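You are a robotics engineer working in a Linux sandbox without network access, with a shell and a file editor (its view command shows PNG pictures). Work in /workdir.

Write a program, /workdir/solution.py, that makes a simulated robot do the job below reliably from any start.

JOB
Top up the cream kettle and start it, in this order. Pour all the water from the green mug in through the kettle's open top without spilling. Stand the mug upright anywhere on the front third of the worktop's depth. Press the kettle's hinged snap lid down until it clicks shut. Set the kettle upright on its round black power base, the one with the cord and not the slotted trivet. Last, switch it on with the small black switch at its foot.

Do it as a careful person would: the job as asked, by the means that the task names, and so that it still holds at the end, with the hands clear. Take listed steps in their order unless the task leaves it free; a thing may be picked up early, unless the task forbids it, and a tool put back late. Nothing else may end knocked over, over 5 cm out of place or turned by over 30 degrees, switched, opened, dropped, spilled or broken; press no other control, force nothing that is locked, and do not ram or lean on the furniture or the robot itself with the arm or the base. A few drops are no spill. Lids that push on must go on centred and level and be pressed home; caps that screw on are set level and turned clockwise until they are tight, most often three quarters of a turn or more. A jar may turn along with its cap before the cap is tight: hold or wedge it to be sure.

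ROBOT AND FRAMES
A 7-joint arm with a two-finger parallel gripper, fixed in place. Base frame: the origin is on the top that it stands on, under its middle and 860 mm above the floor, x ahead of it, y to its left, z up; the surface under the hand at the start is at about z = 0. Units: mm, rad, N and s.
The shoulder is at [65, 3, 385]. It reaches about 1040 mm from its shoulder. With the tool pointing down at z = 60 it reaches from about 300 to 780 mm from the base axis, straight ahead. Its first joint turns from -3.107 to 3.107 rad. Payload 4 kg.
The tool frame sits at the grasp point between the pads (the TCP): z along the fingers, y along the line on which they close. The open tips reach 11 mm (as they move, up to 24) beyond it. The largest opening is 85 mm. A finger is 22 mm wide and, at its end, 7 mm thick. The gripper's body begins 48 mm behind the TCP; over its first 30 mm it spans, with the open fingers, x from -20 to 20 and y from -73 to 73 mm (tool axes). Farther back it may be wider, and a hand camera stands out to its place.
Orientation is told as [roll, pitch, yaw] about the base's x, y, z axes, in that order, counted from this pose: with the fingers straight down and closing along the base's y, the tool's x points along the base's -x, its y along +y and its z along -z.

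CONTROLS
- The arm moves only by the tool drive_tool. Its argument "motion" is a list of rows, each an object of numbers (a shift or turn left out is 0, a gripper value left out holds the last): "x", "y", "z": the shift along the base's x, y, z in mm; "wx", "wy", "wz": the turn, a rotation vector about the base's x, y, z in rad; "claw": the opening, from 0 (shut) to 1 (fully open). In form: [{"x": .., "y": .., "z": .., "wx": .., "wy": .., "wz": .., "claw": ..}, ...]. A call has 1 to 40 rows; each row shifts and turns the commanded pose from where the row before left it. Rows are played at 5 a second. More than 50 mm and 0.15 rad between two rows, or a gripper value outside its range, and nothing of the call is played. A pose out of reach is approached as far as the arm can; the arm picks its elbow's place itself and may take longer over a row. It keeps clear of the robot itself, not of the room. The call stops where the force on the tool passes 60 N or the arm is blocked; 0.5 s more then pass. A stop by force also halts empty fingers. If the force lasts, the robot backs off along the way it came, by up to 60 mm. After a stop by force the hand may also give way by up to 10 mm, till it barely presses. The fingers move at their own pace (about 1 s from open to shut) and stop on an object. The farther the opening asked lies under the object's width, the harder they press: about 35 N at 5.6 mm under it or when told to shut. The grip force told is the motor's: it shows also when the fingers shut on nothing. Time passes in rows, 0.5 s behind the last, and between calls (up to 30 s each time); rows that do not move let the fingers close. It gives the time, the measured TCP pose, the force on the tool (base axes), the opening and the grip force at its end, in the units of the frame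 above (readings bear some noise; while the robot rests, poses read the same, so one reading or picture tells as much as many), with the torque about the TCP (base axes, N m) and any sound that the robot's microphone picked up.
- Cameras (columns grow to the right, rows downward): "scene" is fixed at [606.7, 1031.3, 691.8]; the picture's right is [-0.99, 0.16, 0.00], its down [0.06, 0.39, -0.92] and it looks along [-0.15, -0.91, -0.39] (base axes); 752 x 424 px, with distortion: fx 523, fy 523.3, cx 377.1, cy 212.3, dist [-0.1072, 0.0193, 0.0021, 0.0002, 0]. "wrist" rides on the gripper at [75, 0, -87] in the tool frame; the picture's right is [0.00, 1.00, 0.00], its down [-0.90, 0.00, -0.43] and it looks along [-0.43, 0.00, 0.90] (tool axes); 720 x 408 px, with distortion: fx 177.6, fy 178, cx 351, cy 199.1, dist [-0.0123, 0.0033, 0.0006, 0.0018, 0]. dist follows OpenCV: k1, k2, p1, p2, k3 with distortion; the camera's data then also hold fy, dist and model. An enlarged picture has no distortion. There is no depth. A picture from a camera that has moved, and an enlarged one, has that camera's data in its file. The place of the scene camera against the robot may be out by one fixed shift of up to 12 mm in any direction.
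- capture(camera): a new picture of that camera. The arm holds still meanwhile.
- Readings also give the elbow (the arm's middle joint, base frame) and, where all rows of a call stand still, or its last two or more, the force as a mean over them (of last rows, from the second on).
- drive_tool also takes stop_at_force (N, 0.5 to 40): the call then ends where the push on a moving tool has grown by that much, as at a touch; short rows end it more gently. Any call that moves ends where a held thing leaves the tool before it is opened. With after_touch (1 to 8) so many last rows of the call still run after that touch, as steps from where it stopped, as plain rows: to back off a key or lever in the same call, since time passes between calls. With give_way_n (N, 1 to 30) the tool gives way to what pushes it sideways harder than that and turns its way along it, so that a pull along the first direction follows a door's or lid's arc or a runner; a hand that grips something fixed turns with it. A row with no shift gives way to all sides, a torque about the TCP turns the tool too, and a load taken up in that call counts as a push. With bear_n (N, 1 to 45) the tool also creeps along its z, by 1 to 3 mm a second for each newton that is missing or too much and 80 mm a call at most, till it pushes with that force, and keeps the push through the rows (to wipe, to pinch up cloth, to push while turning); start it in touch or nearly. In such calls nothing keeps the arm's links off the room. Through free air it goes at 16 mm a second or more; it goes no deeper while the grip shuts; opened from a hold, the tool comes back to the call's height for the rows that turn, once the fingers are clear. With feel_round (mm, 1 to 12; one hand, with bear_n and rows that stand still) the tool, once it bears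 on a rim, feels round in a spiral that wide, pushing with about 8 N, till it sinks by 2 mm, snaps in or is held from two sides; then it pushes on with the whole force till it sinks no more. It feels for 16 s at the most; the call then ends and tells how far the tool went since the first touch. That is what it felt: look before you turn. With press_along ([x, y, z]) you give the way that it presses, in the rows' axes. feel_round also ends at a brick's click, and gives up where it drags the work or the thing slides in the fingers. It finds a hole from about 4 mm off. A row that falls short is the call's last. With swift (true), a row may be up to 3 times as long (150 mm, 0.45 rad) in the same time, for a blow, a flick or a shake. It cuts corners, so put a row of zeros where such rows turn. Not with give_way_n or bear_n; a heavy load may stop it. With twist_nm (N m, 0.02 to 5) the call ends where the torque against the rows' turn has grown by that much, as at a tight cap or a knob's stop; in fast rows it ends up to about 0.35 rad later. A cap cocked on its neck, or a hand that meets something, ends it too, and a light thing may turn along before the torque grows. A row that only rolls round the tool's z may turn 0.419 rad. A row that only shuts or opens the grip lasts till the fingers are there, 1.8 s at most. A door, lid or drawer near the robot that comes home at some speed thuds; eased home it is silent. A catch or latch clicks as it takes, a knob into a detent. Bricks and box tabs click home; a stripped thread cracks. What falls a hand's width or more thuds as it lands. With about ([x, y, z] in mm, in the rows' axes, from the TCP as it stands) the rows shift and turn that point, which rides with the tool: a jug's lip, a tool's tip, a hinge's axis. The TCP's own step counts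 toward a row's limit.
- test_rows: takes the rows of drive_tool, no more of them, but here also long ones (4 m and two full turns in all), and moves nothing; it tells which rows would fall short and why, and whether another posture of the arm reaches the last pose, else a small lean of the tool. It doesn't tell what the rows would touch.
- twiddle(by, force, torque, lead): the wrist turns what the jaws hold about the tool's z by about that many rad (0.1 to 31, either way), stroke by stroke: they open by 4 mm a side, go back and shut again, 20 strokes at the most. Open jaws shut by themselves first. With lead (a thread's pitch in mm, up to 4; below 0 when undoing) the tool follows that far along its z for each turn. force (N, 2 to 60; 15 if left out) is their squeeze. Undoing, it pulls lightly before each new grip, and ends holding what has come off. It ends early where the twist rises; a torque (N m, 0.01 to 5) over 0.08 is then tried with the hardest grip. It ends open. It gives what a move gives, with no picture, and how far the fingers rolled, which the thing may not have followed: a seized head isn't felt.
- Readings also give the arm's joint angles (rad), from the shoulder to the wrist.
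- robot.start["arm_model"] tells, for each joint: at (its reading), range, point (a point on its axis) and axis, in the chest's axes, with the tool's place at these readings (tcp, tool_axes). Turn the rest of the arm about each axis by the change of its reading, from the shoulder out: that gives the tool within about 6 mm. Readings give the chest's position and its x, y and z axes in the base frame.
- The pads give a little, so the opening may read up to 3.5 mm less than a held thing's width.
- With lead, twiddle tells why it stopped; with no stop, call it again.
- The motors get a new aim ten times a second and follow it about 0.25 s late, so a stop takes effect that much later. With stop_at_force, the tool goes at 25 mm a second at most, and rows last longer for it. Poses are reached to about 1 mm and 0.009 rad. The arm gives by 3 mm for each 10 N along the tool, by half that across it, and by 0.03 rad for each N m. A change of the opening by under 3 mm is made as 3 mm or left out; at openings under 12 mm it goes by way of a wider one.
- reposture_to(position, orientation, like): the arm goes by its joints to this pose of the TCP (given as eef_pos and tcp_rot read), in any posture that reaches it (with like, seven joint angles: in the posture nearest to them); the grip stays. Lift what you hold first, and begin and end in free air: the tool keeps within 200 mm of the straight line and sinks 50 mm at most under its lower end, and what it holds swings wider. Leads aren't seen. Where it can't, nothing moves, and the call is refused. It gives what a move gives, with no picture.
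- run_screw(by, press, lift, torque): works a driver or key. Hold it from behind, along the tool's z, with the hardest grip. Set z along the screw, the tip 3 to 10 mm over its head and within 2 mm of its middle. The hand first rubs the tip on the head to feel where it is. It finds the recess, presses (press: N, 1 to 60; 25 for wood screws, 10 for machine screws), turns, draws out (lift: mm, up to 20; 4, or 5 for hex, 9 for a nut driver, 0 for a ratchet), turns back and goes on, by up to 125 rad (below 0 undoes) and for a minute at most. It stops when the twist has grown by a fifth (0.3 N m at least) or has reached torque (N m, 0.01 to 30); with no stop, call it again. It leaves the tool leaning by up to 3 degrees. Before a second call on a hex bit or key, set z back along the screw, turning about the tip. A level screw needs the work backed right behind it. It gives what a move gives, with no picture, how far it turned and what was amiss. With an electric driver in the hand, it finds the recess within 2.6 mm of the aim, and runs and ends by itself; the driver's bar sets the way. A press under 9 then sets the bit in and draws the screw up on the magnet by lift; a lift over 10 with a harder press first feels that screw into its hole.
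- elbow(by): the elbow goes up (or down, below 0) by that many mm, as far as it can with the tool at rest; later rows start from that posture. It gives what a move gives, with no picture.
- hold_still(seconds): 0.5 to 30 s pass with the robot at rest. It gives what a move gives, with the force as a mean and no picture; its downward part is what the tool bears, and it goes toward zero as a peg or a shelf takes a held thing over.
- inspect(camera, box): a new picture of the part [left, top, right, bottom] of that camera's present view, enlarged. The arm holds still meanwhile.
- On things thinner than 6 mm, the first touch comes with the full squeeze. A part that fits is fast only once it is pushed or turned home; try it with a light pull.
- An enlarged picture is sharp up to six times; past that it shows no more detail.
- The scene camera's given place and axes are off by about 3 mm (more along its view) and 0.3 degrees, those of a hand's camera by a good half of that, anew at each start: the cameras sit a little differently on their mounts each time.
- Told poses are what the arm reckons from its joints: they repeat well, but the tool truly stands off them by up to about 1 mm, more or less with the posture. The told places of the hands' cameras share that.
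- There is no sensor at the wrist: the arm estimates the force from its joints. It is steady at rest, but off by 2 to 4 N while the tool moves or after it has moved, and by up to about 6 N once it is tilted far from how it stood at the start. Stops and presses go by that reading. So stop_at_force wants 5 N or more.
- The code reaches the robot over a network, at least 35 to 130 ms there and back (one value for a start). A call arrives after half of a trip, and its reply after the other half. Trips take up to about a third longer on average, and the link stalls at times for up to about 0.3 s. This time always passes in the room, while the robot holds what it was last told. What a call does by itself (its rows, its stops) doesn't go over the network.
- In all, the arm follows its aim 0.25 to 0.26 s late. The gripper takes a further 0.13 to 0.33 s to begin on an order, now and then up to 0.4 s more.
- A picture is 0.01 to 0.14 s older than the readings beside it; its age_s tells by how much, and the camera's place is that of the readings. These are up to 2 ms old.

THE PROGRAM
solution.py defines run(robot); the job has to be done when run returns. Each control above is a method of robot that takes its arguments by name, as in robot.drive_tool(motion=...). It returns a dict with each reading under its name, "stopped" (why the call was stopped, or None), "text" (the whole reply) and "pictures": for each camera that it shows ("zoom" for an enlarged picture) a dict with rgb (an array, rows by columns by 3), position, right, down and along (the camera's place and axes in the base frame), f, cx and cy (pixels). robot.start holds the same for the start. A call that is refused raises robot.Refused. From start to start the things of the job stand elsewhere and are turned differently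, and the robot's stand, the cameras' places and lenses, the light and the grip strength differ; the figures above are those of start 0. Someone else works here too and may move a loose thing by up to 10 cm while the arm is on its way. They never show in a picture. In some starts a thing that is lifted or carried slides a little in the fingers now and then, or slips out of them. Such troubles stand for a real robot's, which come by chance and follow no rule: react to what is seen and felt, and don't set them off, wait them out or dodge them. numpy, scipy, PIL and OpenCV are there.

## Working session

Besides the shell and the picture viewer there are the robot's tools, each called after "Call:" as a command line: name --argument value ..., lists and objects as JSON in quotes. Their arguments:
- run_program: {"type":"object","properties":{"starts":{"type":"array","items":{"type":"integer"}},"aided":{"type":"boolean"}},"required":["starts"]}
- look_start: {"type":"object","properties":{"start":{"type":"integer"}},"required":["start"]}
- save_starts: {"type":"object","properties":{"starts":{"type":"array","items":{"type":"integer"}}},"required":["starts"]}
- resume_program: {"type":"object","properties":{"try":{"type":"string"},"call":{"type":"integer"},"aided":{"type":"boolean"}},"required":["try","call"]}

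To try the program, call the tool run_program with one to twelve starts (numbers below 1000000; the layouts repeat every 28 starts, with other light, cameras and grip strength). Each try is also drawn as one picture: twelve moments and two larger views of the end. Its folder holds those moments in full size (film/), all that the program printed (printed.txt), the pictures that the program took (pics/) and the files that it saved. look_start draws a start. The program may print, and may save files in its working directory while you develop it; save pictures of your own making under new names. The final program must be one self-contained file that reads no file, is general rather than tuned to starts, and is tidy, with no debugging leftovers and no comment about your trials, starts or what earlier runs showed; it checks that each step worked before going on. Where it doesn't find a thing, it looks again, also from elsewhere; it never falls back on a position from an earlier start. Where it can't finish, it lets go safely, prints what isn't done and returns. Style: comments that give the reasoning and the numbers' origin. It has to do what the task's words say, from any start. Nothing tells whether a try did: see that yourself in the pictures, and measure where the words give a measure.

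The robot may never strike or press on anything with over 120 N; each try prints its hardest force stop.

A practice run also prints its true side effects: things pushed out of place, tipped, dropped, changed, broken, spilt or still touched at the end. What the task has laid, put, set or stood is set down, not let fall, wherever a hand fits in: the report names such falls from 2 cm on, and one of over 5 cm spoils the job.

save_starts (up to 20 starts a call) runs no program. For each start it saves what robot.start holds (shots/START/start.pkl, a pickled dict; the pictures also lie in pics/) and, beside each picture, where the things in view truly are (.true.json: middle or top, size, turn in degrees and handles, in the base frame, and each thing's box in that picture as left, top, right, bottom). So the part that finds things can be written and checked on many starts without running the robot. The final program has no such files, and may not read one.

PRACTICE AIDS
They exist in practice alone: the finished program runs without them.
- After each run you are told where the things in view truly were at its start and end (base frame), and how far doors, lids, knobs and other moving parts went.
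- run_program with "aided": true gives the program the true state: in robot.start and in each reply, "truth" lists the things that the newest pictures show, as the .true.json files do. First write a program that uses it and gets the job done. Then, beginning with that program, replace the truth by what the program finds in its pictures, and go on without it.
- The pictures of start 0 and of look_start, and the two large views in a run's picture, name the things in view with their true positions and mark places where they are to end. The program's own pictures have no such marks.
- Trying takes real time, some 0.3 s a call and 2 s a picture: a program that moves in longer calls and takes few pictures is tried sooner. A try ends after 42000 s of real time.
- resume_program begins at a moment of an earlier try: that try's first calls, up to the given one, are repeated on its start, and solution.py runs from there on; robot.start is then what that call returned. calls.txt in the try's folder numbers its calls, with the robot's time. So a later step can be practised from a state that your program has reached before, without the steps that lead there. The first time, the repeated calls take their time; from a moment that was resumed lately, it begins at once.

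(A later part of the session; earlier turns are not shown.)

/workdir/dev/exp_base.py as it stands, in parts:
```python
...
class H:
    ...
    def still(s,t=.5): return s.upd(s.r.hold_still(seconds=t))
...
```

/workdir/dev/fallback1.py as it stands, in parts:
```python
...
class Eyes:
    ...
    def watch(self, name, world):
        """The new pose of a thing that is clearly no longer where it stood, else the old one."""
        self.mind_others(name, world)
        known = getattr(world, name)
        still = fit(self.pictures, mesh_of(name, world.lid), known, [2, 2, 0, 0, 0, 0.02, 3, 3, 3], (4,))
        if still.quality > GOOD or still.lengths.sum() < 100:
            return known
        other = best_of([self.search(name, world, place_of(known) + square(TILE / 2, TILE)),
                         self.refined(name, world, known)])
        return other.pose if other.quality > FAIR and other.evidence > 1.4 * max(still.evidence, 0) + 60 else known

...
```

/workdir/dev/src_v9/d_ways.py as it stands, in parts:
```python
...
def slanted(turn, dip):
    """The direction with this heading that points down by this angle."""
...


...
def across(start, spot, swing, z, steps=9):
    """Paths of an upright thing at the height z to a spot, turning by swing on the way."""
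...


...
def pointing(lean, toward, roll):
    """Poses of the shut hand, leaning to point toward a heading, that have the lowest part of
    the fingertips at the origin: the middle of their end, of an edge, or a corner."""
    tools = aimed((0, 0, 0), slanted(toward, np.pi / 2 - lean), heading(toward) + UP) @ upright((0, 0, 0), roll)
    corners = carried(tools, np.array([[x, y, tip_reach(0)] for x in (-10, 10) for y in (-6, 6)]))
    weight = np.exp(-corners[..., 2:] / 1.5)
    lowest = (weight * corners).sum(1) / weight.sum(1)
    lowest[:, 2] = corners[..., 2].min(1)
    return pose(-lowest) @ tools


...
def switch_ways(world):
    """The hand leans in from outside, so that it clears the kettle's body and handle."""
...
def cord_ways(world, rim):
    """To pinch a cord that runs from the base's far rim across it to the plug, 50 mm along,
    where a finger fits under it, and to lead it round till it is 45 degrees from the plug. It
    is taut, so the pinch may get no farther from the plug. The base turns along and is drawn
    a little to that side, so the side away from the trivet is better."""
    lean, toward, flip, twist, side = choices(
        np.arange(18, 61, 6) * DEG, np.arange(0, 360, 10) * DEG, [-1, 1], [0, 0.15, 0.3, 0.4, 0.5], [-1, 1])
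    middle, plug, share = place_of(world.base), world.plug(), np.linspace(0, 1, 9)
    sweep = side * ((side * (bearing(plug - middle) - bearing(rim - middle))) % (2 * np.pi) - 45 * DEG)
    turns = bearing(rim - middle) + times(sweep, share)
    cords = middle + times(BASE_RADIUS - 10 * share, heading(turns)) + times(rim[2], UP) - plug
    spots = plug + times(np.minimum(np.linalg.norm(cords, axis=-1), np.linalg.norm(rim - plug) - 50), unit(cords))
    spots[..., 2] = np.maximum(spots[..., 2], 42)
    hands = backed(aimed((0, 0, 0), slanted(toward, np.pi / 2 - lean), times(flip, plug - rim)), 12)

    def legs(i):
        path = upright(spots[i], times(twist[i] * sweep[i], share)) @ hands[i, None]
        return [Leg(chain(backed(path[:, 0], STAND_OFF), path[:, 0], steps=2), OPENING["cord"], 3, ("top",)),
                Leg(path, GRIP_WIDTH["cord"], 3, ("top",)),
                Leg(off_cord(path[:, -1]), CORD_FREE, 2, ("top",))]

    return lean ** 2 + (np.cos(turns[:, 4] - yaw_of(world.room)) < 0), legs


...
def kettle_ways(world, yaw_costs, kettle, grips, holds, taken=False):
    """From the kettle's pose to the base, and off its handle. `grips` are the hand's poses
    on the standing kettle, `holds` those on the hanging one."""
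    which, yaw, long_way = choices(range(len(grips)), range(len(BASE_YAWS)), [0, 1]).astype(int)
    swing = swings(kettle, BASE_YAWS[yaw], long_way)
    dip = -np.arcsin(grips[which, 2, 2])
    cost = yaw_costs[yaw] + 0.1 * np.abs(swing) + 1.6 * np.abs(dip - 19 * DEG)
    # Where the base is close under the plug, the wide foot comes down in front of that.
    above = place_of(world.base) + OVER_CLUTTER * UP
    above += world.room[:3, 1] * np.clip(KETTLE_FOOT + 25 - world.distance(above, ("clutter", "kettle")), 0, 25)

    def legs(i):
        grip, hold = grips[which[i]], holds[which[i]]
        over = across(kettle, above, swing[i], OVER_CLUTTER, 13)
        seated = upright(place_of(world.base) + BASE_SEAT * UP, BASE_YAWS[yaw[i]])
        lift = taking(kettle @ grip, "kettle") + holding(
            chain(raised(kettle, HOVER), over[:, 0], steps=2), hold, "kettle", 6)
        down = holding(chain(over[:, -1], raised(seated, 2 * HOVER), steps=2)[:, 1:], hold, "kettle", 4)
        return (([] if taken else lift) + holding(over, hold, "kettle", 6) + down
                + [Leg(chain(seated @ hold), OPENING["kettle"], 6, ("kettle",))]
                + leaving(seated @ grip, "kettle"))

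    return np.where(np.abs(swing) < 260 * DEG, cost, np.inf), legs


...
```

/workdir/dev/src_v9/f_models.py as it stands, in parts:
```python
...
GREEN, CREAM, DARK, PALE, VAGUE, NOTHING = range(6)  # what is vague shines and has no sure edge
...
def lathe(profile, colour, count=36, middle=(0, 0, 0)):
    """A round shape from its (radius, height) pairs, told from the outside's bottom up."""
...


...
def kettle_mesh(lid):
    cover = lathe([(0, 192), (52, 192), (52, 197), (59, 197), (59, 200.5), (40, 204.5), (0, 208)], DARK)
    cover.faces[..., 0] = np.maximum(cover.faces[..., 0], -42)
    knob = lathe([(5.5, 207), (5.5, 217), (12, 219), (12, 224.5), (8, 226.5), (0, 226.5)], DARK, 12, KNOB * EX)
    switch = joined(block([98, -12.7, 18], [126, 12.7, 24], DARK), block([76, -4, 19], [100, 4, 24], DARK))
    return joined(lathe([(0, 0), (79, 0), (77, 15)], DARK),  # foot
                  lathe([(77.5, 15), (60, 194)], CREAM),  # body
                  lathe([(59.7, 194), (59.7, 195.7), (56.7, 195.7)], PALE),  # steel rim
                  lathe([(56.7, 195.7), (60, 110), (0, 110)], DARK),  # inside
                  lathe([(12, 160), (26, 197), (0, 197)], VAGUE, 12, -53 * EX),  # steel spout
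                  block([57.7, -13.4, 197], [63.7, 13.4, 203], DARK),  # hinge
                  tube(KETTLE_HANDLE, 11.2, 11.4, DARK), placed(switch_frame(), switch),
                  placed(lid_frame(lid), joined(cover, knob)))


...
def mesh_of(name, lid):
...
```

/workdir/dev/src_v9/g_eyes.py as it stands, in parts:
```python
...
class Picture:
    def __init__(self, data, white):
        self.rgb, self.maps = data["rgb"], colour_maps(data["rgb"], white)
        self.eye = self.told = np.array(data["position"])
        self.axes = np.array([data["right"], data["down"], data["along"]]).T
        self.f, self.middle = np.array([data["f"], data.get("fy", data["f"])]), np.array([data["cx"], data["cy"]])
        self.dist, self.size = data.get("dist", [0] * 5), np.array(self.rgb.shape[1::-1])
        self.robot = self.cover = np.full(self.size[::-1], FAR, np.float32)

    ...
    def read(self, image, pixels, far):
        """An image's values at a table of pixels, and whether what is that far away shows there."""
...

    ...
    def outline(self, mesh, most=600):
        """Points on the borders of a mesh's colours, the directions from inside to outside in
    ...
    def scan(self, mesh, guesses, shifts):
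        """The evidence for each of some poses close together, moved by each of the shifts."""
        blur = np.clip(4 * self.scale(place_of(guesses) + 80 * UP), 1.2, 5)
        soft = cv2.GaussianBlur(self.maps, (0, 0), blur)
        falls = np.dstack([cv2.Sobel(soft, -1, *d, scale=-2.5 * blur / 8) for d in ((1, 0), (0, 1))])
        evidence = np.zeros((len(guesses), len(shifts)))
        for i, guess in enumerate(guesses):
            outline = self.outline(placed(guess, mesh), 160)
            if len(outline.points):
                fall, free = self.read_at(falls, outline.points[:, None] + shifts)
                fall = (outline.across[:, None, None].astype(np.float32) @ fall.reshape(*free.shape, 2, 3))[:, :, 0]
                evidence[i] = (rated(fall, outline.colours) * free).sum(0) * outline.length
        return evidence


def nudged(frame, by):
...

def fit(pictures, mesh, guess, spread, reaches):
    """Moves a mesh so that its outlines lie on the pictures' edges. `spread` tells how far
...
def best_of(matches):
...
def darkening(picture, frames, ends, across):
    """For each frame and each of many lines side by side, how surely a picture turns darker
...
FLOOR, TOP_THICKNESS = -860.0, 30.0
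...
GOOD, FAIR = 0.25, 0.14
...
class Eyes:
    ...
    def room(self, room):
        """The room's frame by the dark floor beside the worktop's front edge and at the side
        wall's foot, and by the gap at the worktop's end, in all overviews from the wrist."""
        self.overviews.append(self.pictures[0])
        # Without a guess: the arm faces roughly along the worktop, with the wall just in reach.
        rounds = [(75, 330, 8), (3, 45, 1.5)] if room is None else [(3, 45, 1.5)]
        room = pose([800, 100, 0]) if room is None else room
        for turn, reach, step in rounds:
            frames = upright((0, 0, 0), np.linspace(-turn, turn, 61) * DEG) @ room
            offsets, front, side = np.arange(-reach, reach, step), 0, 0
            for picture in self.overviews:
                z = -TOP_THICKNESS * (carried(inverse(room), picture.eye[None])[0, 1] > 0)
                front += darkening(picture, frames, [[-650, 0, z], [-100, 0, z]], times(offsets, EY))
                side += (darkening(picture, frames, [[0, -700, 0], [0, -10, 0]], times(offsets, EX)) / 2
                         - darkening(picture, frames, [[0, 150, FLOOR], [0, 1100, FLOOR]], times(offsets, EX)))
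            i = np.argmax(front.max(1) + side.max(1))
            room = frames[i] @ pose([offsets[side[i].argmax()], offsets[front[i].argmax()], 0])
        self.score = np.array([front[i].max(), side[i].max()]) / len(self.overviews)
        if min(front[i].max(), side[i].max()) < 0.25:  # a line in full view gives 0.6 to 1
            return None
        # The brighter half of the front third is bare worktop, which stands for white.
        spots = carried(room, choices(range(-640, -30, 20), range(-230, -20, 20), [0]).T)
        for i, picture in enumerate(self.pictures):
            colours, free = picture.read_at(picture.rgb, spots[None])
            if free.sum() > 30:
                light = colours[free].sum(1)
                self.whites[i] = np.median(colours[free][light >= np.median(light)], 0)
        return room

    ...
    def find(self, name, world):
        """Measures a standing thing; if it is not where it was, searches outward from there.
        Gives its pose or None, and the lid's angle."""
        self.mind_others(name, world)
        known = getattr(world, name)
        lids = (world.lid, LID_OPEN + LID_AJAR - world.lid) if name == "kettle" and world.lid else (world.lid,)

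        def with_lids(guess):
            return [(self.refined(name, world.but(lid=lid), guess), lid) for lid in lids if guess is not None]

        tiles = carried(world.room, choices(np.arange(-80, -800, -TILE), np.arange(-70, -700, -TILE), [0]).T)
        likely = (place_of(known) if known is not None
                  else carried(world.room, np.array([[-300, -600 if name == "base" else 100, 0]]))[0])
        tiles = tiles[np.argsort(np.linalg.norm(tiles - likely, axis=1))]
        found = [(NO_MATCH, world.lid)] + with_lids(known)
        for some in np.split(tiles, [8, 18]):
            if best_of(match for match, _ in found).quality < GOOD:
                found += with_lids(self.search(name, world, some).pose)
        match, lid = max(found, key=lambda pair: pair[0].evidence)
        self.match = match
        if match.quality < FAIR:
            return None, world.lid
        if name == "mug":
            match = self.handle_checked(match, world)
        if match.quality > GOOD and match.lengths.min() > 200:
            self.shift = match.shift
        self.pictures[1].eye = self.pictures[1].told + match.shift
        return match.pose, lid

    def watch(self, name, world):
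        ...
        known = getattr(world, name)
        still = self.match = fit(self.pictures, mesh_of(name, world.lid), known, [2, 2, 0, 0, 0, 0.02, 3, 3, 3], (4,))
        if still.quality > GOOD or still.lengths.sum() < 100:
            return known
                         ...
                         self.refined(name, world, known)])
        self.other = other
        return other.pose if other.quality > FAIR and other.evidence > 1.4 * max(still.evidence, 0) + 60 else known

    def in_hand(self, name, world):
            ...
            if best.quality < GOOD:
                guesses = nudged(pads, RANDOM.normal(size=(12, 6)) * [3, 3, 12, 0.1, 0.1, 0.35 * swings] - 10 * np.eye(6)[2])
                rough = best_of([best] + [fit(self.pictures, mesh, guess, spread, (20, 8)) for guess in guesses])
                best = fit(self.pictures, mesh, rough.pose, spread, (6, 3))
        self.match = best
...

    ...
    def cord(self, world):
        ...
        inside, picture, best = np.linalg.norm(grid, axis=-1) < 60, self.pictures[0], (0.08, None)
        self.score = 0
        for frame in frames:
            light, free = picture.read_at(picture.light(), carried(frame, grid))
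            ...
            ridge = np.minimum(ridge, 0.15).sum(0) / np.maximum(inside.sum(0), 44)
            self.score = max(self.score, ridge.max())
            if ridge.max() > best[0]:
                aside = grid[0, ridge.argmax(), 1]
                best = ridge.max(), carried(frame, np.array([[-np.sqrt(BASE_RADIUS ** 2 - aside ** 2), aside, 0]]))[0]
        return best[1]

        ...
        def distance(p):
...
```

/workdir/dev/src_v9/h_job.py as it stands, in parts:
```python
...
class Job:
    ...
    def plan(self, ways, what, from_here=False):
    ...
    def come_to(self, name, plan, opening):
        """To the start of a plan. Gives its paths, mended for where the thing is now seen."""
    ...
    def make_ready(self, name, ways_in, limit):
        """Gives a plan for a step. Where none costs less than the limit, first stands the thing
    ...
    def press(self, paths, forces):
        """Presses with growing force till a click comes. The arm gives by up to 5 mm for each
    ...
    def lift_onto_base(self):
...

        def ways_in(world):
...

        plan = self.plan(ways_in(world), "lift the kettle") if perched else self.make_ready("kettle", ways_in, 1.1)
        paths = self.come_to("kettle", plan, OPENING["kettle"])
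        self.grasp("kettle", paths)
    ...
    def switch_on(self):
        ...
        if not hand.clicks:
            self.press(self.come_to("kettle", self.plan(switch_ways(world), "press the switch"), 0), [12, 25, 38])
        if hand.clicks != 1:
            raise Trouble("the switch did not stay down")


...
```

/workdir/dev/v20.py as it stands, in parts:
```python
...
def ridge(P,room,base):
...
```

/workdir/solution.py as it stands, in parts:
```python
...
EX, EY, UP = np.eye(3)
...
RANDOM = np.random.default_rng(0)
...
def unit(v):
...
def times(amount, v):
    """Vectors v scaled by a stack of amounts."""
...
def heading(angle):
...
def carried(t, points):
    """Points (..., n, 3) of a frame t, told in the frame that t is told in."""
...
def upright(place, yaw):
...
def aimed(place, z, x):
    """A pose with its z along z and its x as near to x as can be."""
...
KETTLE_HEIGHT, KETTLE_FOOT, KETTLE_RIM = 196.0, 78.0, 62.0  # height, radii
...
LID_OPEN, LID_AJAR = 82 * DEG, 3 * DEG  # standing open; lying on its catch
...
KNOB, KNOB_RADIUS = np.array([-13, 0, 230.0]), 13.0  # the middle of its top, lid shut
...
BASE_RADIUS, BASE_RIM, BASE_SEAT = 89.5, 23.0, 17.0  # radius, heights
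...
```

```bash
cd /workdir && python3 - <<'EOF'
def sub(p,*pairs):
    s=open(p).read()
    for a,b in pairs:
        assert s.count(a)==1,(p,a,s.count(a)); s=s.replace(a,b)
    open(p,'w').write(s)
sub('src/d_ways.py',
('''    tools = aimed((0, 0, 0), slanted(toward, np.pi / 2 - lean), heading(toward) + UP) @ upright((0, 0, 0), roll)
''','''    tools = (aimed((0, 0, 0), slanted(toward, np.pi / 2 - lean), heading(toward) + UP)
             @ upright((0, 0, 0), roll))
'''),
('''    spots = plug + times(np.minimum(np.linalg.norm(cords, axis=-1), np.linalg.norm(rim - plug) - 50), unit(cords))
''','''    along = np.minimum(np.linalg.norm(cords, axis=-1), np.linalg.norm(rim - plug) - 50)
    spots = plug + times(along, unit(cords))
'''),
('''    above += world.room[:3, 1] * np.clip(KETTLE_FOOT + 25 - world.distance(above, ("clutter", "kettle")), 0, 25)
''','''    free = world.distance(above, ("clutter", "kettle")) - KETTLE_FOOT
    above += world.room[:3, 1] * np.clip(25 - free, 0, 25)
'''))
sub('src/f_models.py',
('''    knob = lathe([(5.5, 207), (5.5, 217), (12, 219), (12, 224.5), (8, 226.5), (0, 226.5)], DARK, 12, KNOB * EX)
''','''    knob = lathe([(5.5, 207), (5.5, 217), (12, 219), (12, 224.5), (8, 226.5), (0, 226.5)],
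                 DARK, 12, KNOB * EX)
'''))
sub('src/g_eyes.py',
('''        self.f, self.middle = np.array([data["f"], data.get("fy", data["f"])]), np.array([data["cx"], data["cy"]])
''','''        self.f = np.array([data["f"], data.get("fy", data["f"])])
        self.middle = np.array([data["cx"], data["cy"]])
'''),
('''                fall = (outline.across[:, None, None].astype(np.float32) @ fall.reshape(*free.shape, 2, 3))[:, :, 0]
''','''                across = outline.across[:, None, None].astype(np.float32)
                fall = (across @ fall.reshape(*free.shape, 2, 3))[:, :, 0]
'''),
('''                side += (darkening(picture, frames, [[0, -700, 0], [0, -10, 0]], times(offsets, EX)) / 2
                         - darkening(picture, frames, [[0, 150, FLOOR], [0, 1100, FLOOR]], times(offsets, EX)))
''','''                side += darkening(picture, frames, [[0, -700, 0], [0, -10, 0]], times(offsets, EX)) / 2
                side -= darkening(picture, frames, [[0, 150, FLOOR], [0, 1100, FLOOR]], times(offsets, EX))
'''),
('''        lids = (world.lid, LID_OPEN + LID_AJAR - world.lid) if name == "kettle" and world.lid else (world.lid,)
''','''        lids = [world.lid]
        if name == "kettle" and world.lid:  # till it is latched, the lid is either open or ajar
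            lids.append(LID_OPEN + LID_AJAR - world.lid)
'''),
('''        still = self.match = fit(self.pictures, mesh_of(name, world.lid), known, [2, 2, 0, 0, 0, 0.02, 3, 3, 3], (4,))
''','''        still = fit(self.pictures, mesh_of(name, world.lid), known, [2, 2, 0, 0, 0, 0.02, 3, 3, 3], (4,))
        self.match = still
'''),
('''        self.other = other
        return other.pose if other.quality > FAIR and other.evidence > 1.4 * max(still.evidence, 0) + 60 else known
''','''        moved = other.quality > FAIR and other.evidence > 1.4 * max(still.evidence, 0) + 60
        return other.pose if moved else known
'''),
('''                guesses = nudged(pads, RANDOM.normal(size=(12, 6)) * [3, 3, 12, 0.1, 0.1, 0.35 * swings] - 10 * np.eye(6)[2])
                rough = best_of([best] + [fit(self.pictures, mesh, guess, spread, (20, 8)) for guess in guesses])
''','''                slides = RANDOM.normal([0, 0, -10, 0, 0, 0], [3, 3, 12, 0.1, 0.1, 0.35 * swings], (12, 6))
                rough = best_of([best] + [fit(self.pictures, mesh, guess, spread, (20, 8))
                                          for guess in nudged(pads, slides)])
'''),
('''                best = ridge.max(), carried(frame, np.array([[-np.sqrt(BASE_RADIUS ** 2 - aside ** 2), aside, 0]]))[0]
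''','''                on_rim = np.array([[-np.sqrt(BASE_RADIUS ** 2 - aside ** 2), aside, 0]])
                best = ridge.max(), carried(frame, on_rim)[0]
'''),
('''        self.score = 0
''',''),('''            self.score = max(self.score, ridge.max())
''',''),('''        self.score = np.array([front[i].max(), side[i].max()]) / len(self.overviews)
''',''))
sub('src/h_job.py',
('''        plan = self.plan(ways_in(world), "lift the kettle") if perched else self.make_ready("kettle", ways_in, 1.1)
''','''        plan = (self.plan(ways_in(world), "lift the kettle") if perched
                else self.make_ready("kettle", ways_in, 1.1))
'''),
('''            self.press(self.come_to("kettle", self.plan(switch_ways(world), "press the switch"), 0), [12, 25, 38])
''','''            plan = self.plan(switch_ways(world), "press the switch")
            self.press(self.come_to("kettle", plan, 0), [12, 25, 38])
'''))
EOF
dev/clean.sh && grep -n "self\.score\|self\.match\|self\.other" solution.py; awk 'length>110' solution.py; wc -l solution.py; python3 -m pyflakes solution.py 2>&1 | head; python3 -c "import solution"; grep -n "open(\|import \|print(" solution.py; grep -n -i "start\b\|trial\|run " solution.py | grep "#\|\"\"\"" 
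```

```text
2036 solution.py
python3.13: No module named pyflakes
11:from collections import namedtuple
12:from contextlib import suppress
13:from functools import cache
14:from itertools import product
16:import cv2
17:import numpy as np
18:from scipy import ndimage
19:from scipy.sparse.csgraph import dijkstra
20:from scipy.spatial.transform import Rotation
2030:                print(f"Trying to {what}: {trouble}.")
2034:            print("Not done:", "; ".join(what for what, _, _ in steps[done:]))
2036:    print("Done.")
578:    """Postures from start to goal with straight, clear joint moves between them. The stops
1677:        """To the start of a plan. Gives its paths, mended for where the thing is now seen."""
1981:        # half way there and again over the base. Beyond the start, on is safer than back.
```

```bash
cd /workdir && python3 - <<'EOF'
import ast,re,collections
s=open('solution.py').read(); t=ast.parse(s)
loads=collections.Counter(n.id for n in ast.walk(t) if isinstance(n,ast.Name) and isinstance(n.ctx,ast.Load))
attrs=collections.Counter(n.attr for n in ast.walk(t) if isinstance(n,ast.Attribute) and isinstance(n.ctx,ast.Load))
for n in ast.walk(t):
    if isinstance(n,(ast.FunctionDef,ast.ClassDef)) and not loads[n.name] and not attrs[n.name]: print('unused def',n.name)
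    if isinstance(n,ast.Name) and isinstance(n.ctx,ast.Store) and not loads[n.id] and n.id!='_': print('unused',n.id,n.lineno)
    if isinstance(n,ast.Attribute) and isinstance(n.ctx,ast.Store) and not attrs[n.attr]: print('unused attr',n.attr,n.lineno)
EOF
cp solution.py dev/final1.py; md5sum solution.py
```

```text
unused def run
unused def __init__
unused def __init__
unused def __init__
unused def __init__
unused def __init__
unused def __init__
unused SWITCH_TRAVEL 166
a1a00c6ee60ec997122596b7d4ae4345  solution.py
```

Call:
run_program --starts '[697,698,699,700,701,702,703,704,705,706,707,708]'

```text
start 697: the program ran to its end; ended at 266 s after 138 calls; force stops 0; side effects: none; picture: runs/069_start697/film.png
truly, at the start (base frame, mm): mug middle [384.0, 32.0, 48.0], turned -60.0 degrees; kettle middle [598.0, 16.0, 98.0], turned 90.0 degrees; worktop top [114.0, -32.0, 0.0], turned 180.0 degrees; kettle lid middle [597.0, 38.0, 256.0], turned to 81.9 degrees (shut 0.0, open 82.0); kettle base top [767.0, -496.0, 17.0], turned 180.0 degrees; kettle switch middle [694.0, 41.0, 22.0], turned to -0.0 degrees (shut 0.0, open 14.0); mug middle [310.0, -560.0, 628.0], turned 155.0 degrees; tumbler middle [450.0, -560.0, 626.0], turned 180.0 degrees
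truly, at the end (base frame, mm): mug middle [231.0, -44.0, 48.0], turned -74.0 degrees; kettle middle [742.0, -508.0, 114.0], turned -159.0 degrees; worktop top [114.0, -32.0, 0.0], turned 180.0 degrees; kettle lid middle [769.0, -498.0, 215.0], turned to -0.0 degrees (shut 0.0, open 82.0); kettle switch middle [686.0, -427.0, 29.0], turned to 14.0 degrees (shut 0.0, open 14.0); aubergine middle [569.0, -350.0, 62.0], turned -168.0 degrees; kettle base middle [767.0, -496.0, 12.0], turned 160.0 degrees; aubergine middle [549.0, -235.0, 63.0], turned 172.0 degrees; wooden board middle [520.0, -290.0, 11.0], turned -177.0 degrees; kettle base plug middle [600.0, -631.0, 160.0], turned 180.0 degrees; kettle base cord middle [625.0, -604.0, 38.0]; trivet middle [470.0, -525.0, 9.0], turned 180.0 degrees; onion middle [395.0, -350.0, 61.0], turned 180.0 degrees; garlic bulb middle [390.0, -240.0, 48.0], turned 180.0 degrees
truly, parts that move: kettle lid turns from 0 (shut) to 82 (open) degrees: 81.9 at the start, -0 to 81.9 on the way, -0 at the end; kettle switch turns from 0 (shut) to 14 (open) degrees: -0 at the start, -0 to 14 on the way, 14 at the end; kitchen scale tare button slides from 0 (shut) to 2 (open) mm: -0 at the start, -0 to -0 on the way, -0 at the end; top wide drawer slides from 0 (shut) to 380 (open) mm: 0 at the start, 0 to 0 on the way, 0 at the end
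Done.

start 698: the program ran to its end; ended at 342 s after 176 calls; force stops 0; side effects: none; picture: runs/069_start698/film.png
truly, at the start (base frame, mm): mug middle [376.0, -53.0, 48.0], turned 99.0 degrees; kettle middle [794.0, 6.0, 98.0], turned -9.0 degrees; worktop top [114.0, -32.0, 0.0], turned 180.0 degrees; kettle lid middle [816.0, 3.0, 256.0], turned to 81.9 degrees (shut 0.0, open 82.0); kettle base top [767.0, -496.0, 17.0], turned 180.0 degrees; kettle switch middle [802.0, -94.0, 22.0], turned to -0.0 degrees (shut 0.0, open 14.0); mug middle [310.0, -560.0, 628.0], turned 155.0 degrees; tumbler middle [450.0, -560.0, 626.0], turned 180.0 degrees; onion middle [395.0, -350.0, 61.0], turned 180.0 degrees; garlic bulb middle [390.0, -240.0, 48.0], turned 180.0 degrees
truly, at the end (base frame, mm): mug middle [375.0, -10.0, 48.0], turned 94.0 degrees; kettle middle [740.0, -511.0, 114.0], turned -156.0 degrees; worktop top [114.0, -32.0, 0.0], turned 180.0 degrees; kettle lid middle [766.0, -500.0, 215.0], turned to -0.0 degrees (shut 0.0, open 82.0); kettle switch middle [680.0, -433.0, 29.0], turned to 14.0 degrees (shut 0.0, open 14.0); aubergine middle [569.0, -350.0, 62.0], turned -168.0 degrees; kettle base middle [767.0, -496.0, 12.0], turned 160.0 degrees; aubergine middle [549.0, -235.0, 63.0], turned 172.0 degrees; kettle base plug middle [600.0, -631.0, 160.0], turned 180.0 degrees; wooden board middle [520.0, -290.0, 11.0], turned -177.0 degrees; kettle base cord middle [625.0, -604.0, 38.0]; trivet middle [470.0, -525.0, 9.0], turned 180.0 degrees; onion middle [395.0, -350.0, 61.0], turned 180.0 degrees; garlic bulb middle [390.0, -240.0, 48.0], turned 180.0 degrees; top wide drawer middle [662.0, -96.0, -128.0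], slid to 0.0 (shut 0.0, open 380.0)
truly, parts that move: kettle lid turns from 0 (shut) to 82 (open) degrees: 81.9 at the start, -0 to 81.9 on the way, -0 at the end; kettle switch turns from 0 (shut) to 14 (open) degrees: -0 at the start, -0 to 14 on the way, 14 at the end; top wide drawer slides from 0 (shut) to 380 (open) mm: 0 at the start, 0 to 0 on the way, 0 at the end; kitchen scale tare button slides from 0 (shut) to 2 (open) mm: -0 at the start, -0 to -0 on the way, -0 at the end
Trying to set the kettle on its base: a move fell short.
Done.

start 699: the program ran to its end; ended at 300 s after 171 calls; force stops 0; side effects: none; picture: runs/069_start699/film.png
truly, at the start (base frame, mm): mug middle [381.0, 36.0, 48.0], turned 21.0 degrees; kettle middle [572.0, 15.0, 98.0], turned -98.0 degrees; kettle lid middle [570.0, -7.0, 256.0], turned to 81.9 degrees (shut 0.0, open 82.0); kettle base top [717.0, -496.0, 17.0], turned 180.0 degrees; kettle switch middle [473.0, 5.0, 22.0], turned to -0.0 degrees (shut 0.0, open 14.0); tumbler middle [400.0, -560.0, 626.0], turned 180.0 degrees; mug middle [260.0, -560.0, 628.0], turned 155.0 degrees
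truly, at the end (base frame, mm): mug middle [238.0, -39.0, 48.0], turned -90.0 degrees; kettle middle [689.0, -509.0, 114.0], turned -161.0 degrees; kettle lid middle [716.0, -501.0, 215.0], turned to -0.0 degrees (shut 0.0, open 82.0); kettle base top [717.0, -496.0, 17.0], turned 180.0 degrees; kettle switch middle [636.0, -426.0, 29.0], turned to 14.0 degrees (shut 0.0, open 14.0); aubergine middle [519.0, -350.0, 62.0], turned -168.0 degrees; kettle base middle [717.0, -496.0, 12.0], turned 160.0 degrees; aubergine middle [499.0, -235.0, 63.0], turned 172.0 degrees; kettle base plug middle [550.0, -631.0, 160.0], turned 180.0 degrees; wooden board middle [470.0, -290.0, 11.0], turned -177.0 degrees; kettle base cord middle [575.0, -604.0, 38.0]; trivet middle [420.0, -525.0, 9.0], turned 180.0 degrees; onion middle [345.0, -350.0, 61.0], turned 180.0 degrees; garlic bulb middle [340.0, -240.0, 48.0], turned 180.0 degrees; top wide drawer middle [612.0, -96.0, -128.0], slid to 0.0 (shut 0.0, open 380.0)
truly, parts that move: kettle lid turns from 0 (shut) to 82 (open) degrees: 81.9 at the start, -0 to 81.9 on the way, -0 at the end; kettle switch turns from 0 (shut) to 14 (open) degrees: -0 at the start, -0 to 14 on the way, 14 at the end; kitchen scale tare button slides from 0 (shut) to 2 (open) mm: -0 at the start, -0 to -0 on the way, -0 at the end; top wide drawer slides from 0 (shut) to 380 (open) mm: 0 at the start, 0 to 0 on the way, 0 at the end
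Done.

start 700: the program ran to its end; ended at 316 s after 171 calls; force stops 0; side effects: none; picture: runs/069_start700/film.png
truly, at the start (base frame, mm): mug middle [357.0, 17.0, 48.0], turned 138.0 degrees; kettle middle [621.0, -1.0, 98.0], turned 155.0 degrees; worktop top [114.0, -32.0, 0.0], turned -180.0 degrees; kettle lid middle [601.0, 8.0, 256.0], turned to 81.9 degrees (shut 0.0, open 82.0); kettle base top [767.0, -496.0, 17.0], turned -180.0 degrees; kettle switch middle [640.0, 97.0, 22.0], turned to -0.0 degrees (shut 0.0, open 14.0)
truly, at the end (base frame, mm): mug middle [257.0, -36.0, 48.0], turned -79.0 degrees; kettle middle [740.0, -506.0, 114.0], turned -161.0 degrees; worktop top [114.0, -32.0, 0.0], turned -180.0 degrees; kettle lid middle [767.0, -497.0, 215.0], turned to -0.0 degrees (shut 0.0, open 82.0); kettle base top [767.0, -496.0, 17.0], turned -180.0 degrees; kettle switch middle [686.0, -423.0, 29.0], turned to 14.0 degrees (shut 0.0, open 14.0); aubergine middle [570.0, -350.0, 62.0], turned -168.0 degrees; kettle base middle [767.0, -496.0, 12.0], turned 160.0 degrees; aubergine middle [549.0, -235.0, 63.0], turned 172.0 degrees; wooden board middle [520.0, -290.0, 11.0], turned -177.0 degrees; kettle base plug middle [600.0, -631.0, 160.0], turned -180.0 degrees; kettle base cord middle [625.0, -604.0, 38.0]; trivet middle [470.0, -525.0, 9.0], turned -180.0 degrees; onion middle [395.0, -350.0, 61.0], turned -180.0 degrees; garlic bulb middle [390.0, -240.0, 48.0], turned -180.0 degrees; top wide drawer middle [662.0, -96.0, -128.0], slid to 0.0 (shut 0.0, open 380.0)
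truly, parts that move: kettle lid turns from 0 (shut) to 82 (open) degrees: 81.9 at the start, -0 to 81.9 on the way, -0 at the end; kettle switch turns from 0 (shut) to 14 (open) degrees: -0 at the start, -0 to 14 on the way, 14 at the end; kitchen scale tare button slides from 0 (shut) to 2 (open) mm: -0 at the start, -0 to -0 on the way, -0 at the end; top wide drawer slides from 0 (shut) to 380 (open) mm: 0 at the start, 0 to 0 on the way, 0 at the end
Done.

start 701: the program ran to its end; ended at 319 s after 178 calls; force stops 0; side effects: none; picture: runs/069_start701/film.png
truly, at the start (base frame, mm): mug middle [323.0, 38.0, 48.0], turned 21.0 degrees; kettle middle [499.0, 3.0, 98.0], turned 83.0 degrees; kettle lid middle [501.0, 25.0, 256.0], turned to 81.9 degrees (shut 0.0, open 82.0); kettle base top [717.0, -496.0, 17.0], turned 180.0 degrees; kettle switch middle [598.0, 14.0, 22.0], turned to -0.0 degrees (shut 0.0, open 14.0)
truly, at the end (base frame, mm): mug middle [241.0, -38.0, 48.0], turned -71.0 degrees; kettle middle [687.0, -505.0, 114.0], turned -161.0 degrees; kettle lid middle [713.0, -497.0, 215.0], turned to -0.0 degrees (shut 0.0, open 82.0); kettle base top [717.0, -496.0, 17.0], turned 180.0 degrees; kettle switch middle [634.0, -423.0, 29.0], turned to 14.0 degrees (shut 0.0, open 14.0); aubergine middle [519.0, -350.0, 62.0], turned -168.0 degrees; kettle base middle [717.0, -496.0, 12.0], turned 160.0 degrees; aubergine middle [499.0, -235.0, 63.0], turned 172.0 degrees; wooden board middle [470.0, -290.0, 11.0], turned -177.0 degrees; kettle base plug middle [550.0, -631.0, 160.0], turned 180.0 degrees; kettle base cord middle [575.0, -604.0, 38.0]; trivet middle [420.0, -525.0, 9.0], turned 180.0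 degrees; onion middle [345.0, -350.0, 61.0], turned 180.0 degrees; garlic bulb middle [340.0, -240.0, 48.0], turned 180.0 degrees; top wide drawer middle [612.0, -96.0, -128.0], slid to 0.0 (shut 0.0, open 380.0)
truly, parts that move: kettle lid turns from 0 (shut) to 82 (open) degrees: 81.9 at the start, -0 to 81.9 on the way, -0 at the end; kettle switch turns from 0 (shut) to 14 (open) degrees: -0 at the start, -0 to 14 on the way, 14 at the end; kitchen scale tare button slides from 0 (shut) to 2 (open) mm: -0 at the start, -0 to -0 on the way, -0 at the end; top wide drawer slides from 0 (shut) to 380 (open) mm: 0 at the start, 0 to 0 on the way, 0 at the end
Done.

start 702: the program ran to its end; ended at 353 s after 196 calls; force stops 0; side effects: none; picture: runs/069_start702/film.png
truly, at the start (base frame, mm): mug middle [399.0, -77.0, 48.0], turned 98.0 degrees; kettle middle [631.0, -5.0, 98.0], turned 131.0 degrees; worktop top [115.0, -32.0, 0.0], turned 180.0 degrees; kettle lid middle [617.0, 11.0, 256.0], turned to 81.9 degrees (shut 0.0, open 82.0); kettle base top [695.0, -500.0, 17.0], turned 113.0 degrees; kettle switch middle [688.0, 76.0, 22.0], turned to -0.0 degrees (shut 0.0, open 14.0)
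truly, at the end (base frame, mm): mug middle [265.0, -9.0, 48.0], turned 59.0 degrees; kettle middle [669.0, -515.0, 114.0], turned -155.0 degrees; worktop top [115.0, -32.0, 0.0], turned 180.0 degrees; kettle lid middle [694.0, -503.0, 215.0], turned to -0.0 degrees (shut 0.0, open 82.0); kettle switch middle [607.0, -438.0, 29.0], turned to 14.0 degrees (shut 0.0, open 14.0); aubergine middle [570.0, -350.0, 62.0], turned -168.0 degrees; kettle base cord middle [580.0, -544.0, 54.0]; kettle base plug middle [600.0, -631.0, 160.0], turned -180.0 degrees; kettle base middle [695.0, -500.0, 12.0], turned 93.0 degrees; aubergine middle [549.0, -235.0, 63.0], turned 172.0 degrees; wooden board middle [520.0, -290.0, 11.0], turned -177.0 degrees; trivet middle [470.0, -525.0, 9.0], turned 180.0 degrees; onion middle [395.0, -350.0, 61.0], turned -180.0 degrees; garlic bulb middle [390.0, -240.0, 48.0], turned -180.0 degrees; serving bowl middle [230.0, -515.0, 38.0], turned 180.0 degrees; kitchen scale middle [225.0, -285.0, 9.0], turned 180.0 degrees
truly, parts that move: kettle lid turns from 0 (shut) to 82 (open) degrees: 81.9 at the start, -0 to 81.9 on the way, -0 at the end; kettle switch turns from 0 (shut) to 14 (open) degrees: -0 at the start, -0 to 14 on the way, 14 at the end; kitchen scale tare button slides from 0 (shut) to 2 (open) mm: -0 at the start, -0 to -0 on the way, -0 at the end; top wide drawer slides from 0 (shut) to 380 (open) mm: 0 at the start, 0 to 0 on the way, 0 at the end
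Trying to set the kettle on its base: the kettle has slid in the fingers.
Done.

start 703: the program ran to its end; ended at 271 s after 151 calls; force stops 0; side effects: none; picture: runs/069_start703/film.png
truly, at the start (base frame, mm): mug middle [308.0, -72.0, 48.0], turned -132.0 degrees; kettle middle [699.0, -8.0, 98.0], turned -176.0 degrees; kettle lid middle [677.0, -10.0, 256.0], turned to 81.9 degrees (shut 0.0, open 82.0); kettle base top [667.0, -496.0, 17.0], turned -180.0 degrees; kettle switch middle [668.0, 87.0, 22.0], turned to -0.0 degrees (shut 0.0, open 14.0)
truly, at the end (base frame, mm): mug middle [301.0, -32.0, 48.0], turned -108.0 degrees; kettle middle [638.0, -503.0, 114.0], turned -165.0 degrees; kettle lid middle [666.0, -497.0, 215.0], turned to -0.0 degrees (shut 0.0, open 82.0); kettle base top [667.0, -496.0, 17.0], turned -180.0 degrees; kettle switch middle [591.0, -417.0, 29.0], turned to 14.0 degrees (shut 0.0, open 14.0); aubergine middle [470.0, -350.0, 62.0], turned -168.0 degrees; kettle base middle [667.0, -496.0, 12.0], turned 160.0 degrees; aubergine middle [449.0, -235.0, 63.0], turned 172.0 degrees; wooden board middle [420.0, -290.0, 11.0], turned -177.0 degrees; kettle base plug middle [500.0, -631.0, 160.0], turned -180.0 degrees; kettle base cord middle [525.0, -604.0, 38.0]; trivet middle [370.0, -525.0, 9.0], turned -180.0 degrees; onion middle [295.0, -350.0, 61.0], turned -180.0 degrees; garlic bulb middle [290.0, -240.0, 48.0], turned -180.0 degrees; top wide drawer middle [562.0, -96.0, -128.0], slid to 0.0 (shut 0.0, open 380.0)
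truly, parts that move: kettle lid turns from 0 (shut) to 82 (open) degrees: 81.9 at the start, -0 to 81.9 on the way, -0 at the end; kettle switch turns from 0 (shut) to 14 (open) degrees: -0 at the start, -0 to 14 on the way, 14 at the end; top wide drawer slides from 0 (shut) to 380 (open) mm: 0 at the start, 0 to 0 on the way, 0 at the end; kitchen scale tare button slides from 0 (shut) to 2 (open) mm: -0 at the start, -0 to -0 on the way, -0 at the end
Done.

start 704: the program ran to its end; ended at 303 s after 166 calls; force stops 0; side effects: none; picture: runs/069_start704/film.png
truly, at the start (base frame, mm): mug middle [320.0, -89.0, 48.0], turned 179.0 degrees; kettle middle [557.0, 2.0, 98.0], turned 4.0 degrees; kettle lid middle [579.0, 4.0, 256.0], turned to 81.9 degrees (shut 0.0, open 82.0); kettle base top [717.0, -496.0, 17.0], turned 180.0 degrees; kettle switch middle [589.0, -92.0, 22.0], turned to -0.0 degrees (shut 0.0, open 14.0); tumbler middle [400.0, -560.0, 626.0], turned 180.0 degrees; mug middle [260.0, -560.0, 628.0], turned 155.0 degrees
truly, at the end (base frame, mm): mug middle [226.0, -24.0, 48.0], turned -164.0 degrees; kettle middle [690.0, -504.0, 114.0], turned -166.0 degrees; kettle lid middle [717.0, -497.0, 215.0], turned to -0.0 degrees (shut 0.0, open 82.0); kettle base top [717.0, -496.0, 17.0], turned 180.0 degrees; kettle switch middle [643.0, -417.0, 29.0], turned to 14.0 degrees (shut 0.0, open 14.0); aubergine middle [519.0, -350.0, 62.0], turned -168.0 degrees; kettle base middle [717.0, -496.0, 12.0], turned 160.0 degrees; aubergine middle [499.0, -235.0, 63.0], turned 172.0 degrees; wooden board middle [470.0, -290.0, 11.0], turned -177.0 degrees; kettle base plug middle [550.0, -631.0, 160.0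], turned 180.0 degrees; kettle base cord middle [575.0, -604.0, 38.0]; trivet middle [420.0, -525.0, 9.0], turned 180.0 degrees; onion middle [345.0, -350.0, 61.0], turned 180.0 degrees; garlic bulb middle [340.0, -240.0, 48.0], turned 180.0 degrees; top wide drawer middle [612.0, -96.0, -128.0], slid to 0.0 (shut 0.0, open 380.0)
truly, parts that move: kettle lid turns from 0 (shut) to 82 (open) degrees: 81.9 at the start, -0 to 81.9 on the way, -0 at the end; kettle switch turns from 0 (shut) to 14 (open) degrees: -0 at the start, -0 to 14 on the way, 14 at the end; kitchen scale tare button slides from 0 (shut) to 2 (open) mm: -0 at the start, -0 to -0 on the way, -0 at the end; top wide drawer slides from 0 (shut) to 380 (open) mm: 0 at the start, 0 to 0 on the way, 0 at the end
Done.

start 705: the program ran to its end; ended at 309 s after 169 calls; force stops 0; side effects: none; picture: runs/069_start705/film.png
truly, at the start (base frame, mm): mug middle [314.0, -32.0, 48.0], turned 164.0 degrees; kettle middle [571.0, -25.0, 98.0], turned 83.0 degrees; kettle lid middle [573.0, -3.0, 256.0], turned to 81.9 degrees (shut 0.0, open 82.0); kettle base top [717.0, -496.0, 17.0], turned 180.0 degrees
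truly, at the end (base frame, mm): mug middle [235.0, -38.0, 48.0], turned -100.0 degrees; kettle middle [689.0, -505.0, 114.0], turned -166.0 degrees; kettle lid middle [716.0, -499.0, 215.0], turned to -0.0 degrees (shut 0.0, open 82.0); kettle switch middle [643.0, -418.0, 29.0], turned to 14.0 degrees (shut 0.0, open 14.0); aubergine middle [519.0, -350.0, 62.0], turned -168.0 degrees; kettle base middle [717.0, -496.0, 12.0], turned 160.0 degrees; aubergine middle [499.0, -235.0, 63.0], turned 172.0 degrees; wooden board middle [470.0, -290.0, 11.0], turned -177.0 degrees; kettle base plug middle [550.0, -631.0, 160.0], turned 180.0 degrees; kettle base cord middle [575.0, -604.0, 38.0]; trivet middle [420.0, -525.0, 9.0], turned 180.0 degrees; onion middle [345.0, -350.0, 61.0], turned 180.0 degrees; garlic bulb middle [340.0, -240.0, 48.0], turned 180.0 degrees; top wide drawer middle [612.0, -96.0, -128.0], slid to 0.0 (shut 0.0, open 380.0)
truly, parts that move: kettle lid turns from 0 (shut) to 82 (open) degrees: 81.9 at the start, -0 to 81.9 on the way, -0 at the end; kettle switch turns from 0 (shut) to 14 (open) degrees: -0 at the start, -0 to 14 on the way, 14 at the end; kitchen scale tare button slides from 0 (shut) to 2 (open) mm: -0 at the start, -0 to -0 on the way, -0 at the end; top wide drawer slides from 0 (shut) to 380 (open) mm: 0 at the start, 0 to 0 on the way, 0 at the end
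Done.

start 706: the program ran to its end; ended at 262 s after 149 calls; force stops 0; side effects: none; picture: runs/069_start706/film.png
truly, at the start (base frame, mm): mug middle [370.0, 28.0, 48.0], turned -172.0 degrees; kettle middle [669.0, -26.0, 98.0], turned -161.0 degrees; worktop top [114.0, -32.0, 0.0], turned 180.0 degrees; kettle lid middle [649.0, -33.0, 256.0], turned to 81.9 degrees (shut 0.0, open 82.0); kettle base top [784.0, -538.0, 17.0], turned 102.0 degrees; kettle switch middle [615.0, 57.0, 22.0], turned to -0.0 degrees (shut 0.0, open 14.0)
truly, at the end (base frame, mm): mug middle [312.0, -38.0, 48.0], turned -101.0 degrees; kettle middle [758.0, -550.0, 114.0], turned -161.0 degrees; worktop top [114.0, -32.0, 0.0], turned 180.0 degrees; kettle lid middle [785.0, -542.0, 215.0], turned to -0.0 degrees (shut 0.0, open 82.0); kettle base top [784.0, -538.0, 17.0], turned 102.0 degrees; kettle switch middle [705.0, -467.0, 29.0], turned to 14.0 degrees (shut 0.0, open 14.0); aubergine middle [569.0, -350.0, 62.0], turned -168.0 degrees; kettle base cord middle [633.0, -548.0, 51.0]; kettle base middle [784.0, -538.0, 12.0], turned 82.0 degrees; aubergine middle [549.0, -235.0, 63.0], turned 172.0 degrees; wooden board middle [520.0, -290.0, 11.0], turned -177.0 degrees; trivet middle [470.0, -525.0, 9.0], turned 180.0 degrees; onion middle [395.0, -350.0, 61.0], turned 180.0 degrees; garlic bulb middle [390.0, -240.0, 48.0], turned 180.0 degrees; top wide drawer middle [662.0, -96.0, -128.0], slid to 0.0 (shut 0.0, open 380.0)
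truly, parts that move: kettle lid turns from 0 (shut) to 82 (open) degrees: 81.9 at the start, -0 to 81.9 on the way, -0 at the end; kettle switch turns from 0 (shut) to 14 (open) degrees: -0 at the start, -0 to 14 on the way, 14 at the end; kitchen scale tare button slides from 0 (shut) to 2 (open) mm: -0 at the start, -0 to -0 on the way, -0 at the end; top wide drawer slides from 0 (shut) to 380 (open) mm: 0 at the start, 0 to 0 on the way, 0 at the end
Done.

start 707: the program ran to its end; ended at 336 s after 166 calls; force stops 0; side effects: none; picture: runs/069_start707/film.png
truly, at the start (base frame, mm): mug middle [314.0, 203.0, 48.0], turned -106.0 degrees; kettle middle [468.0, 484.0, 98.0], turned 136.0 degrees; kettle lid middle [452.0, 499.0, 256.0], turned to 81.9 degrees (shut 0.0, open 82.0); kettle base top [858.0, 156.0, 17.0], turned -135.0 degrees; kettle switch middle [517.0, 571.0, 22.0], turned to -0.0 degrees (shut 0.0, open 14.0)
truly, at the end (base frame, mm): mug middle [221.0, 173.0, 48.0], turned -5.0 degrees; kettle middle [848.0, 128.0, 114.0], turned -109.0 degrees; worktop top [68.0, 23.0, 0.0], turned -135.0 degrees; kettle lid middle [858.0, 154.0, 215.0], turned to -0.0 degrees (shut 0.0, open 82.0); kettle switch middle [750.0, 137.0, 29.0], turned to 14.0 degrees (shut 0.0, open 14.0); aubergine middle [615.0, 120.0, 62.0], turned -123.0 degrees; kettle base middle [858.0, 156.0, 12.0], turned -155.0 degrees; aubergine middle [519.0, 187.0, 63.0], turned -143.0 degrees; kettle base plug middle [835.0, -57.0, 160.0], turned -135.0 degrees; wooden board middle [537.0, 127.0, 11.0], turned -132.0 degrees; kettle base cord middle [834.0, -20.0, 38.0]; trivet middle [668.0, -74.0, 9.0], turned -135.0 degrees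; onion middle [491.0, -3.0, 61.0], turned -135.0 degrees; garlic bulb middle [410.0, 71.0, 48.0], turned -135.0 degrees
truly, parts that move: kettle lid turns from 0 (shut) to 82 (open) degrees: 81.9 at the start, -0 to 81.9 on the way, -0 at the end; kettle switch turns from 0 (shut) to 14 (open) degrees: -0 at the start, -0 to 14 on the way, 14 at the end; top wide drawer slides from 0 (shut) to 380 (open) mm: 0 at the start, 0 to 0 on the way, 0 at the end; kitchen scale tare button slides from 0 (shut) to 2 (open) mm: -0 at the start, -0 to -0 on the way, -0 at the end
Done.

start 708: the program ran to its end; ended at 299 s after 167 calls; force stops 0; side effects: none; picture: runs/069_start708/film.png
truly, at the start (base frame, mm): mug middle [363.0, -58.0, 48.0], turned 169.0 degrees; kettle middle [793.0, 15.0, 98.0], turned 162.0 degrees; worktop top [114.0, -32.0, 0.0], turned 180.0 degrees; kettle lid middle [772.0, 22.0, 256.0], turned to 81.9 degrees (shut 0.0, open 82.0); kettle base top [767.0, -496.0, 17.0], turned 180.0 degrees; kettle switch middle [800.0, 115.0, 22.0], turned to -0.0 degrees (shut 0.0, open 14.0)
truly, at the end (base frame, mm): mug middle [422.0, -35.0, 48.0], turned -124.0 degrees; kettle middle [741.0, -507.0, 114.0], turned -161.0 degrees; worktop top [114.0, -32.0, 0.0], turned 180.0 degrees; kettle lid middle [768.0, -498.0, 215.0], turned to -0.0 degrees (shut 0.0, open 82.0); kettle base top [767.0, -496.0, 17.0], turned 180.0 degrees; kettle switch middle [688.0, -424.0, 29.0], turned to 14.0 degrees (shut 0.0, open 14.0); aubergine middle [569.0, -350.0, 62.0], turned -168.0 degrees; kettle base middle [767.0, -496.0, 12.0], turned 160.0 degrees; aubergine middle [549.0, -235.0, 63.0], turned 172.0 degrees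; wooden board middle [520.0, -290.0, 11.0], turned -177.0 degrees; kettle base plug middle [600.0, -631.0, 160.0], turned 180.0 degrees; kettle base cord middle [625.0, -604.0, 38.0]; trivet middle [470.0, -525.0, 9.0], turned 180.0 degrees; onion middle [395.0, -350.0, 61.0], turned 180.0 degrees; garlic bulb middle [390.0, -240.0, 48.0], turned 180.0 degrees; top wide drawer middle [662.0, -96.0, -128.0], slid to 0.0 (shut 0.0, open 380.0)
truly, parts that move: kettle lid turns from 0 (shut) to 82 (open) degrees: 81.9 at the start, -0 to 81.9 on the way, -0 at the end; kettle switch turns from 0 (shut) to 14 (open) degrees: -0 at the start, -0 to 14 on the way, 14 at the end; top wide drawer slides from 0 (shut) to 380 (open) mm: 0 at the start, 0 to 0 on the way, 0 at the end; kitchen scale tare button slides from 0 (shut) to 2 (open) mm: -0 at the start, -0 to -0 on the way, -0 at the end
Done.
```

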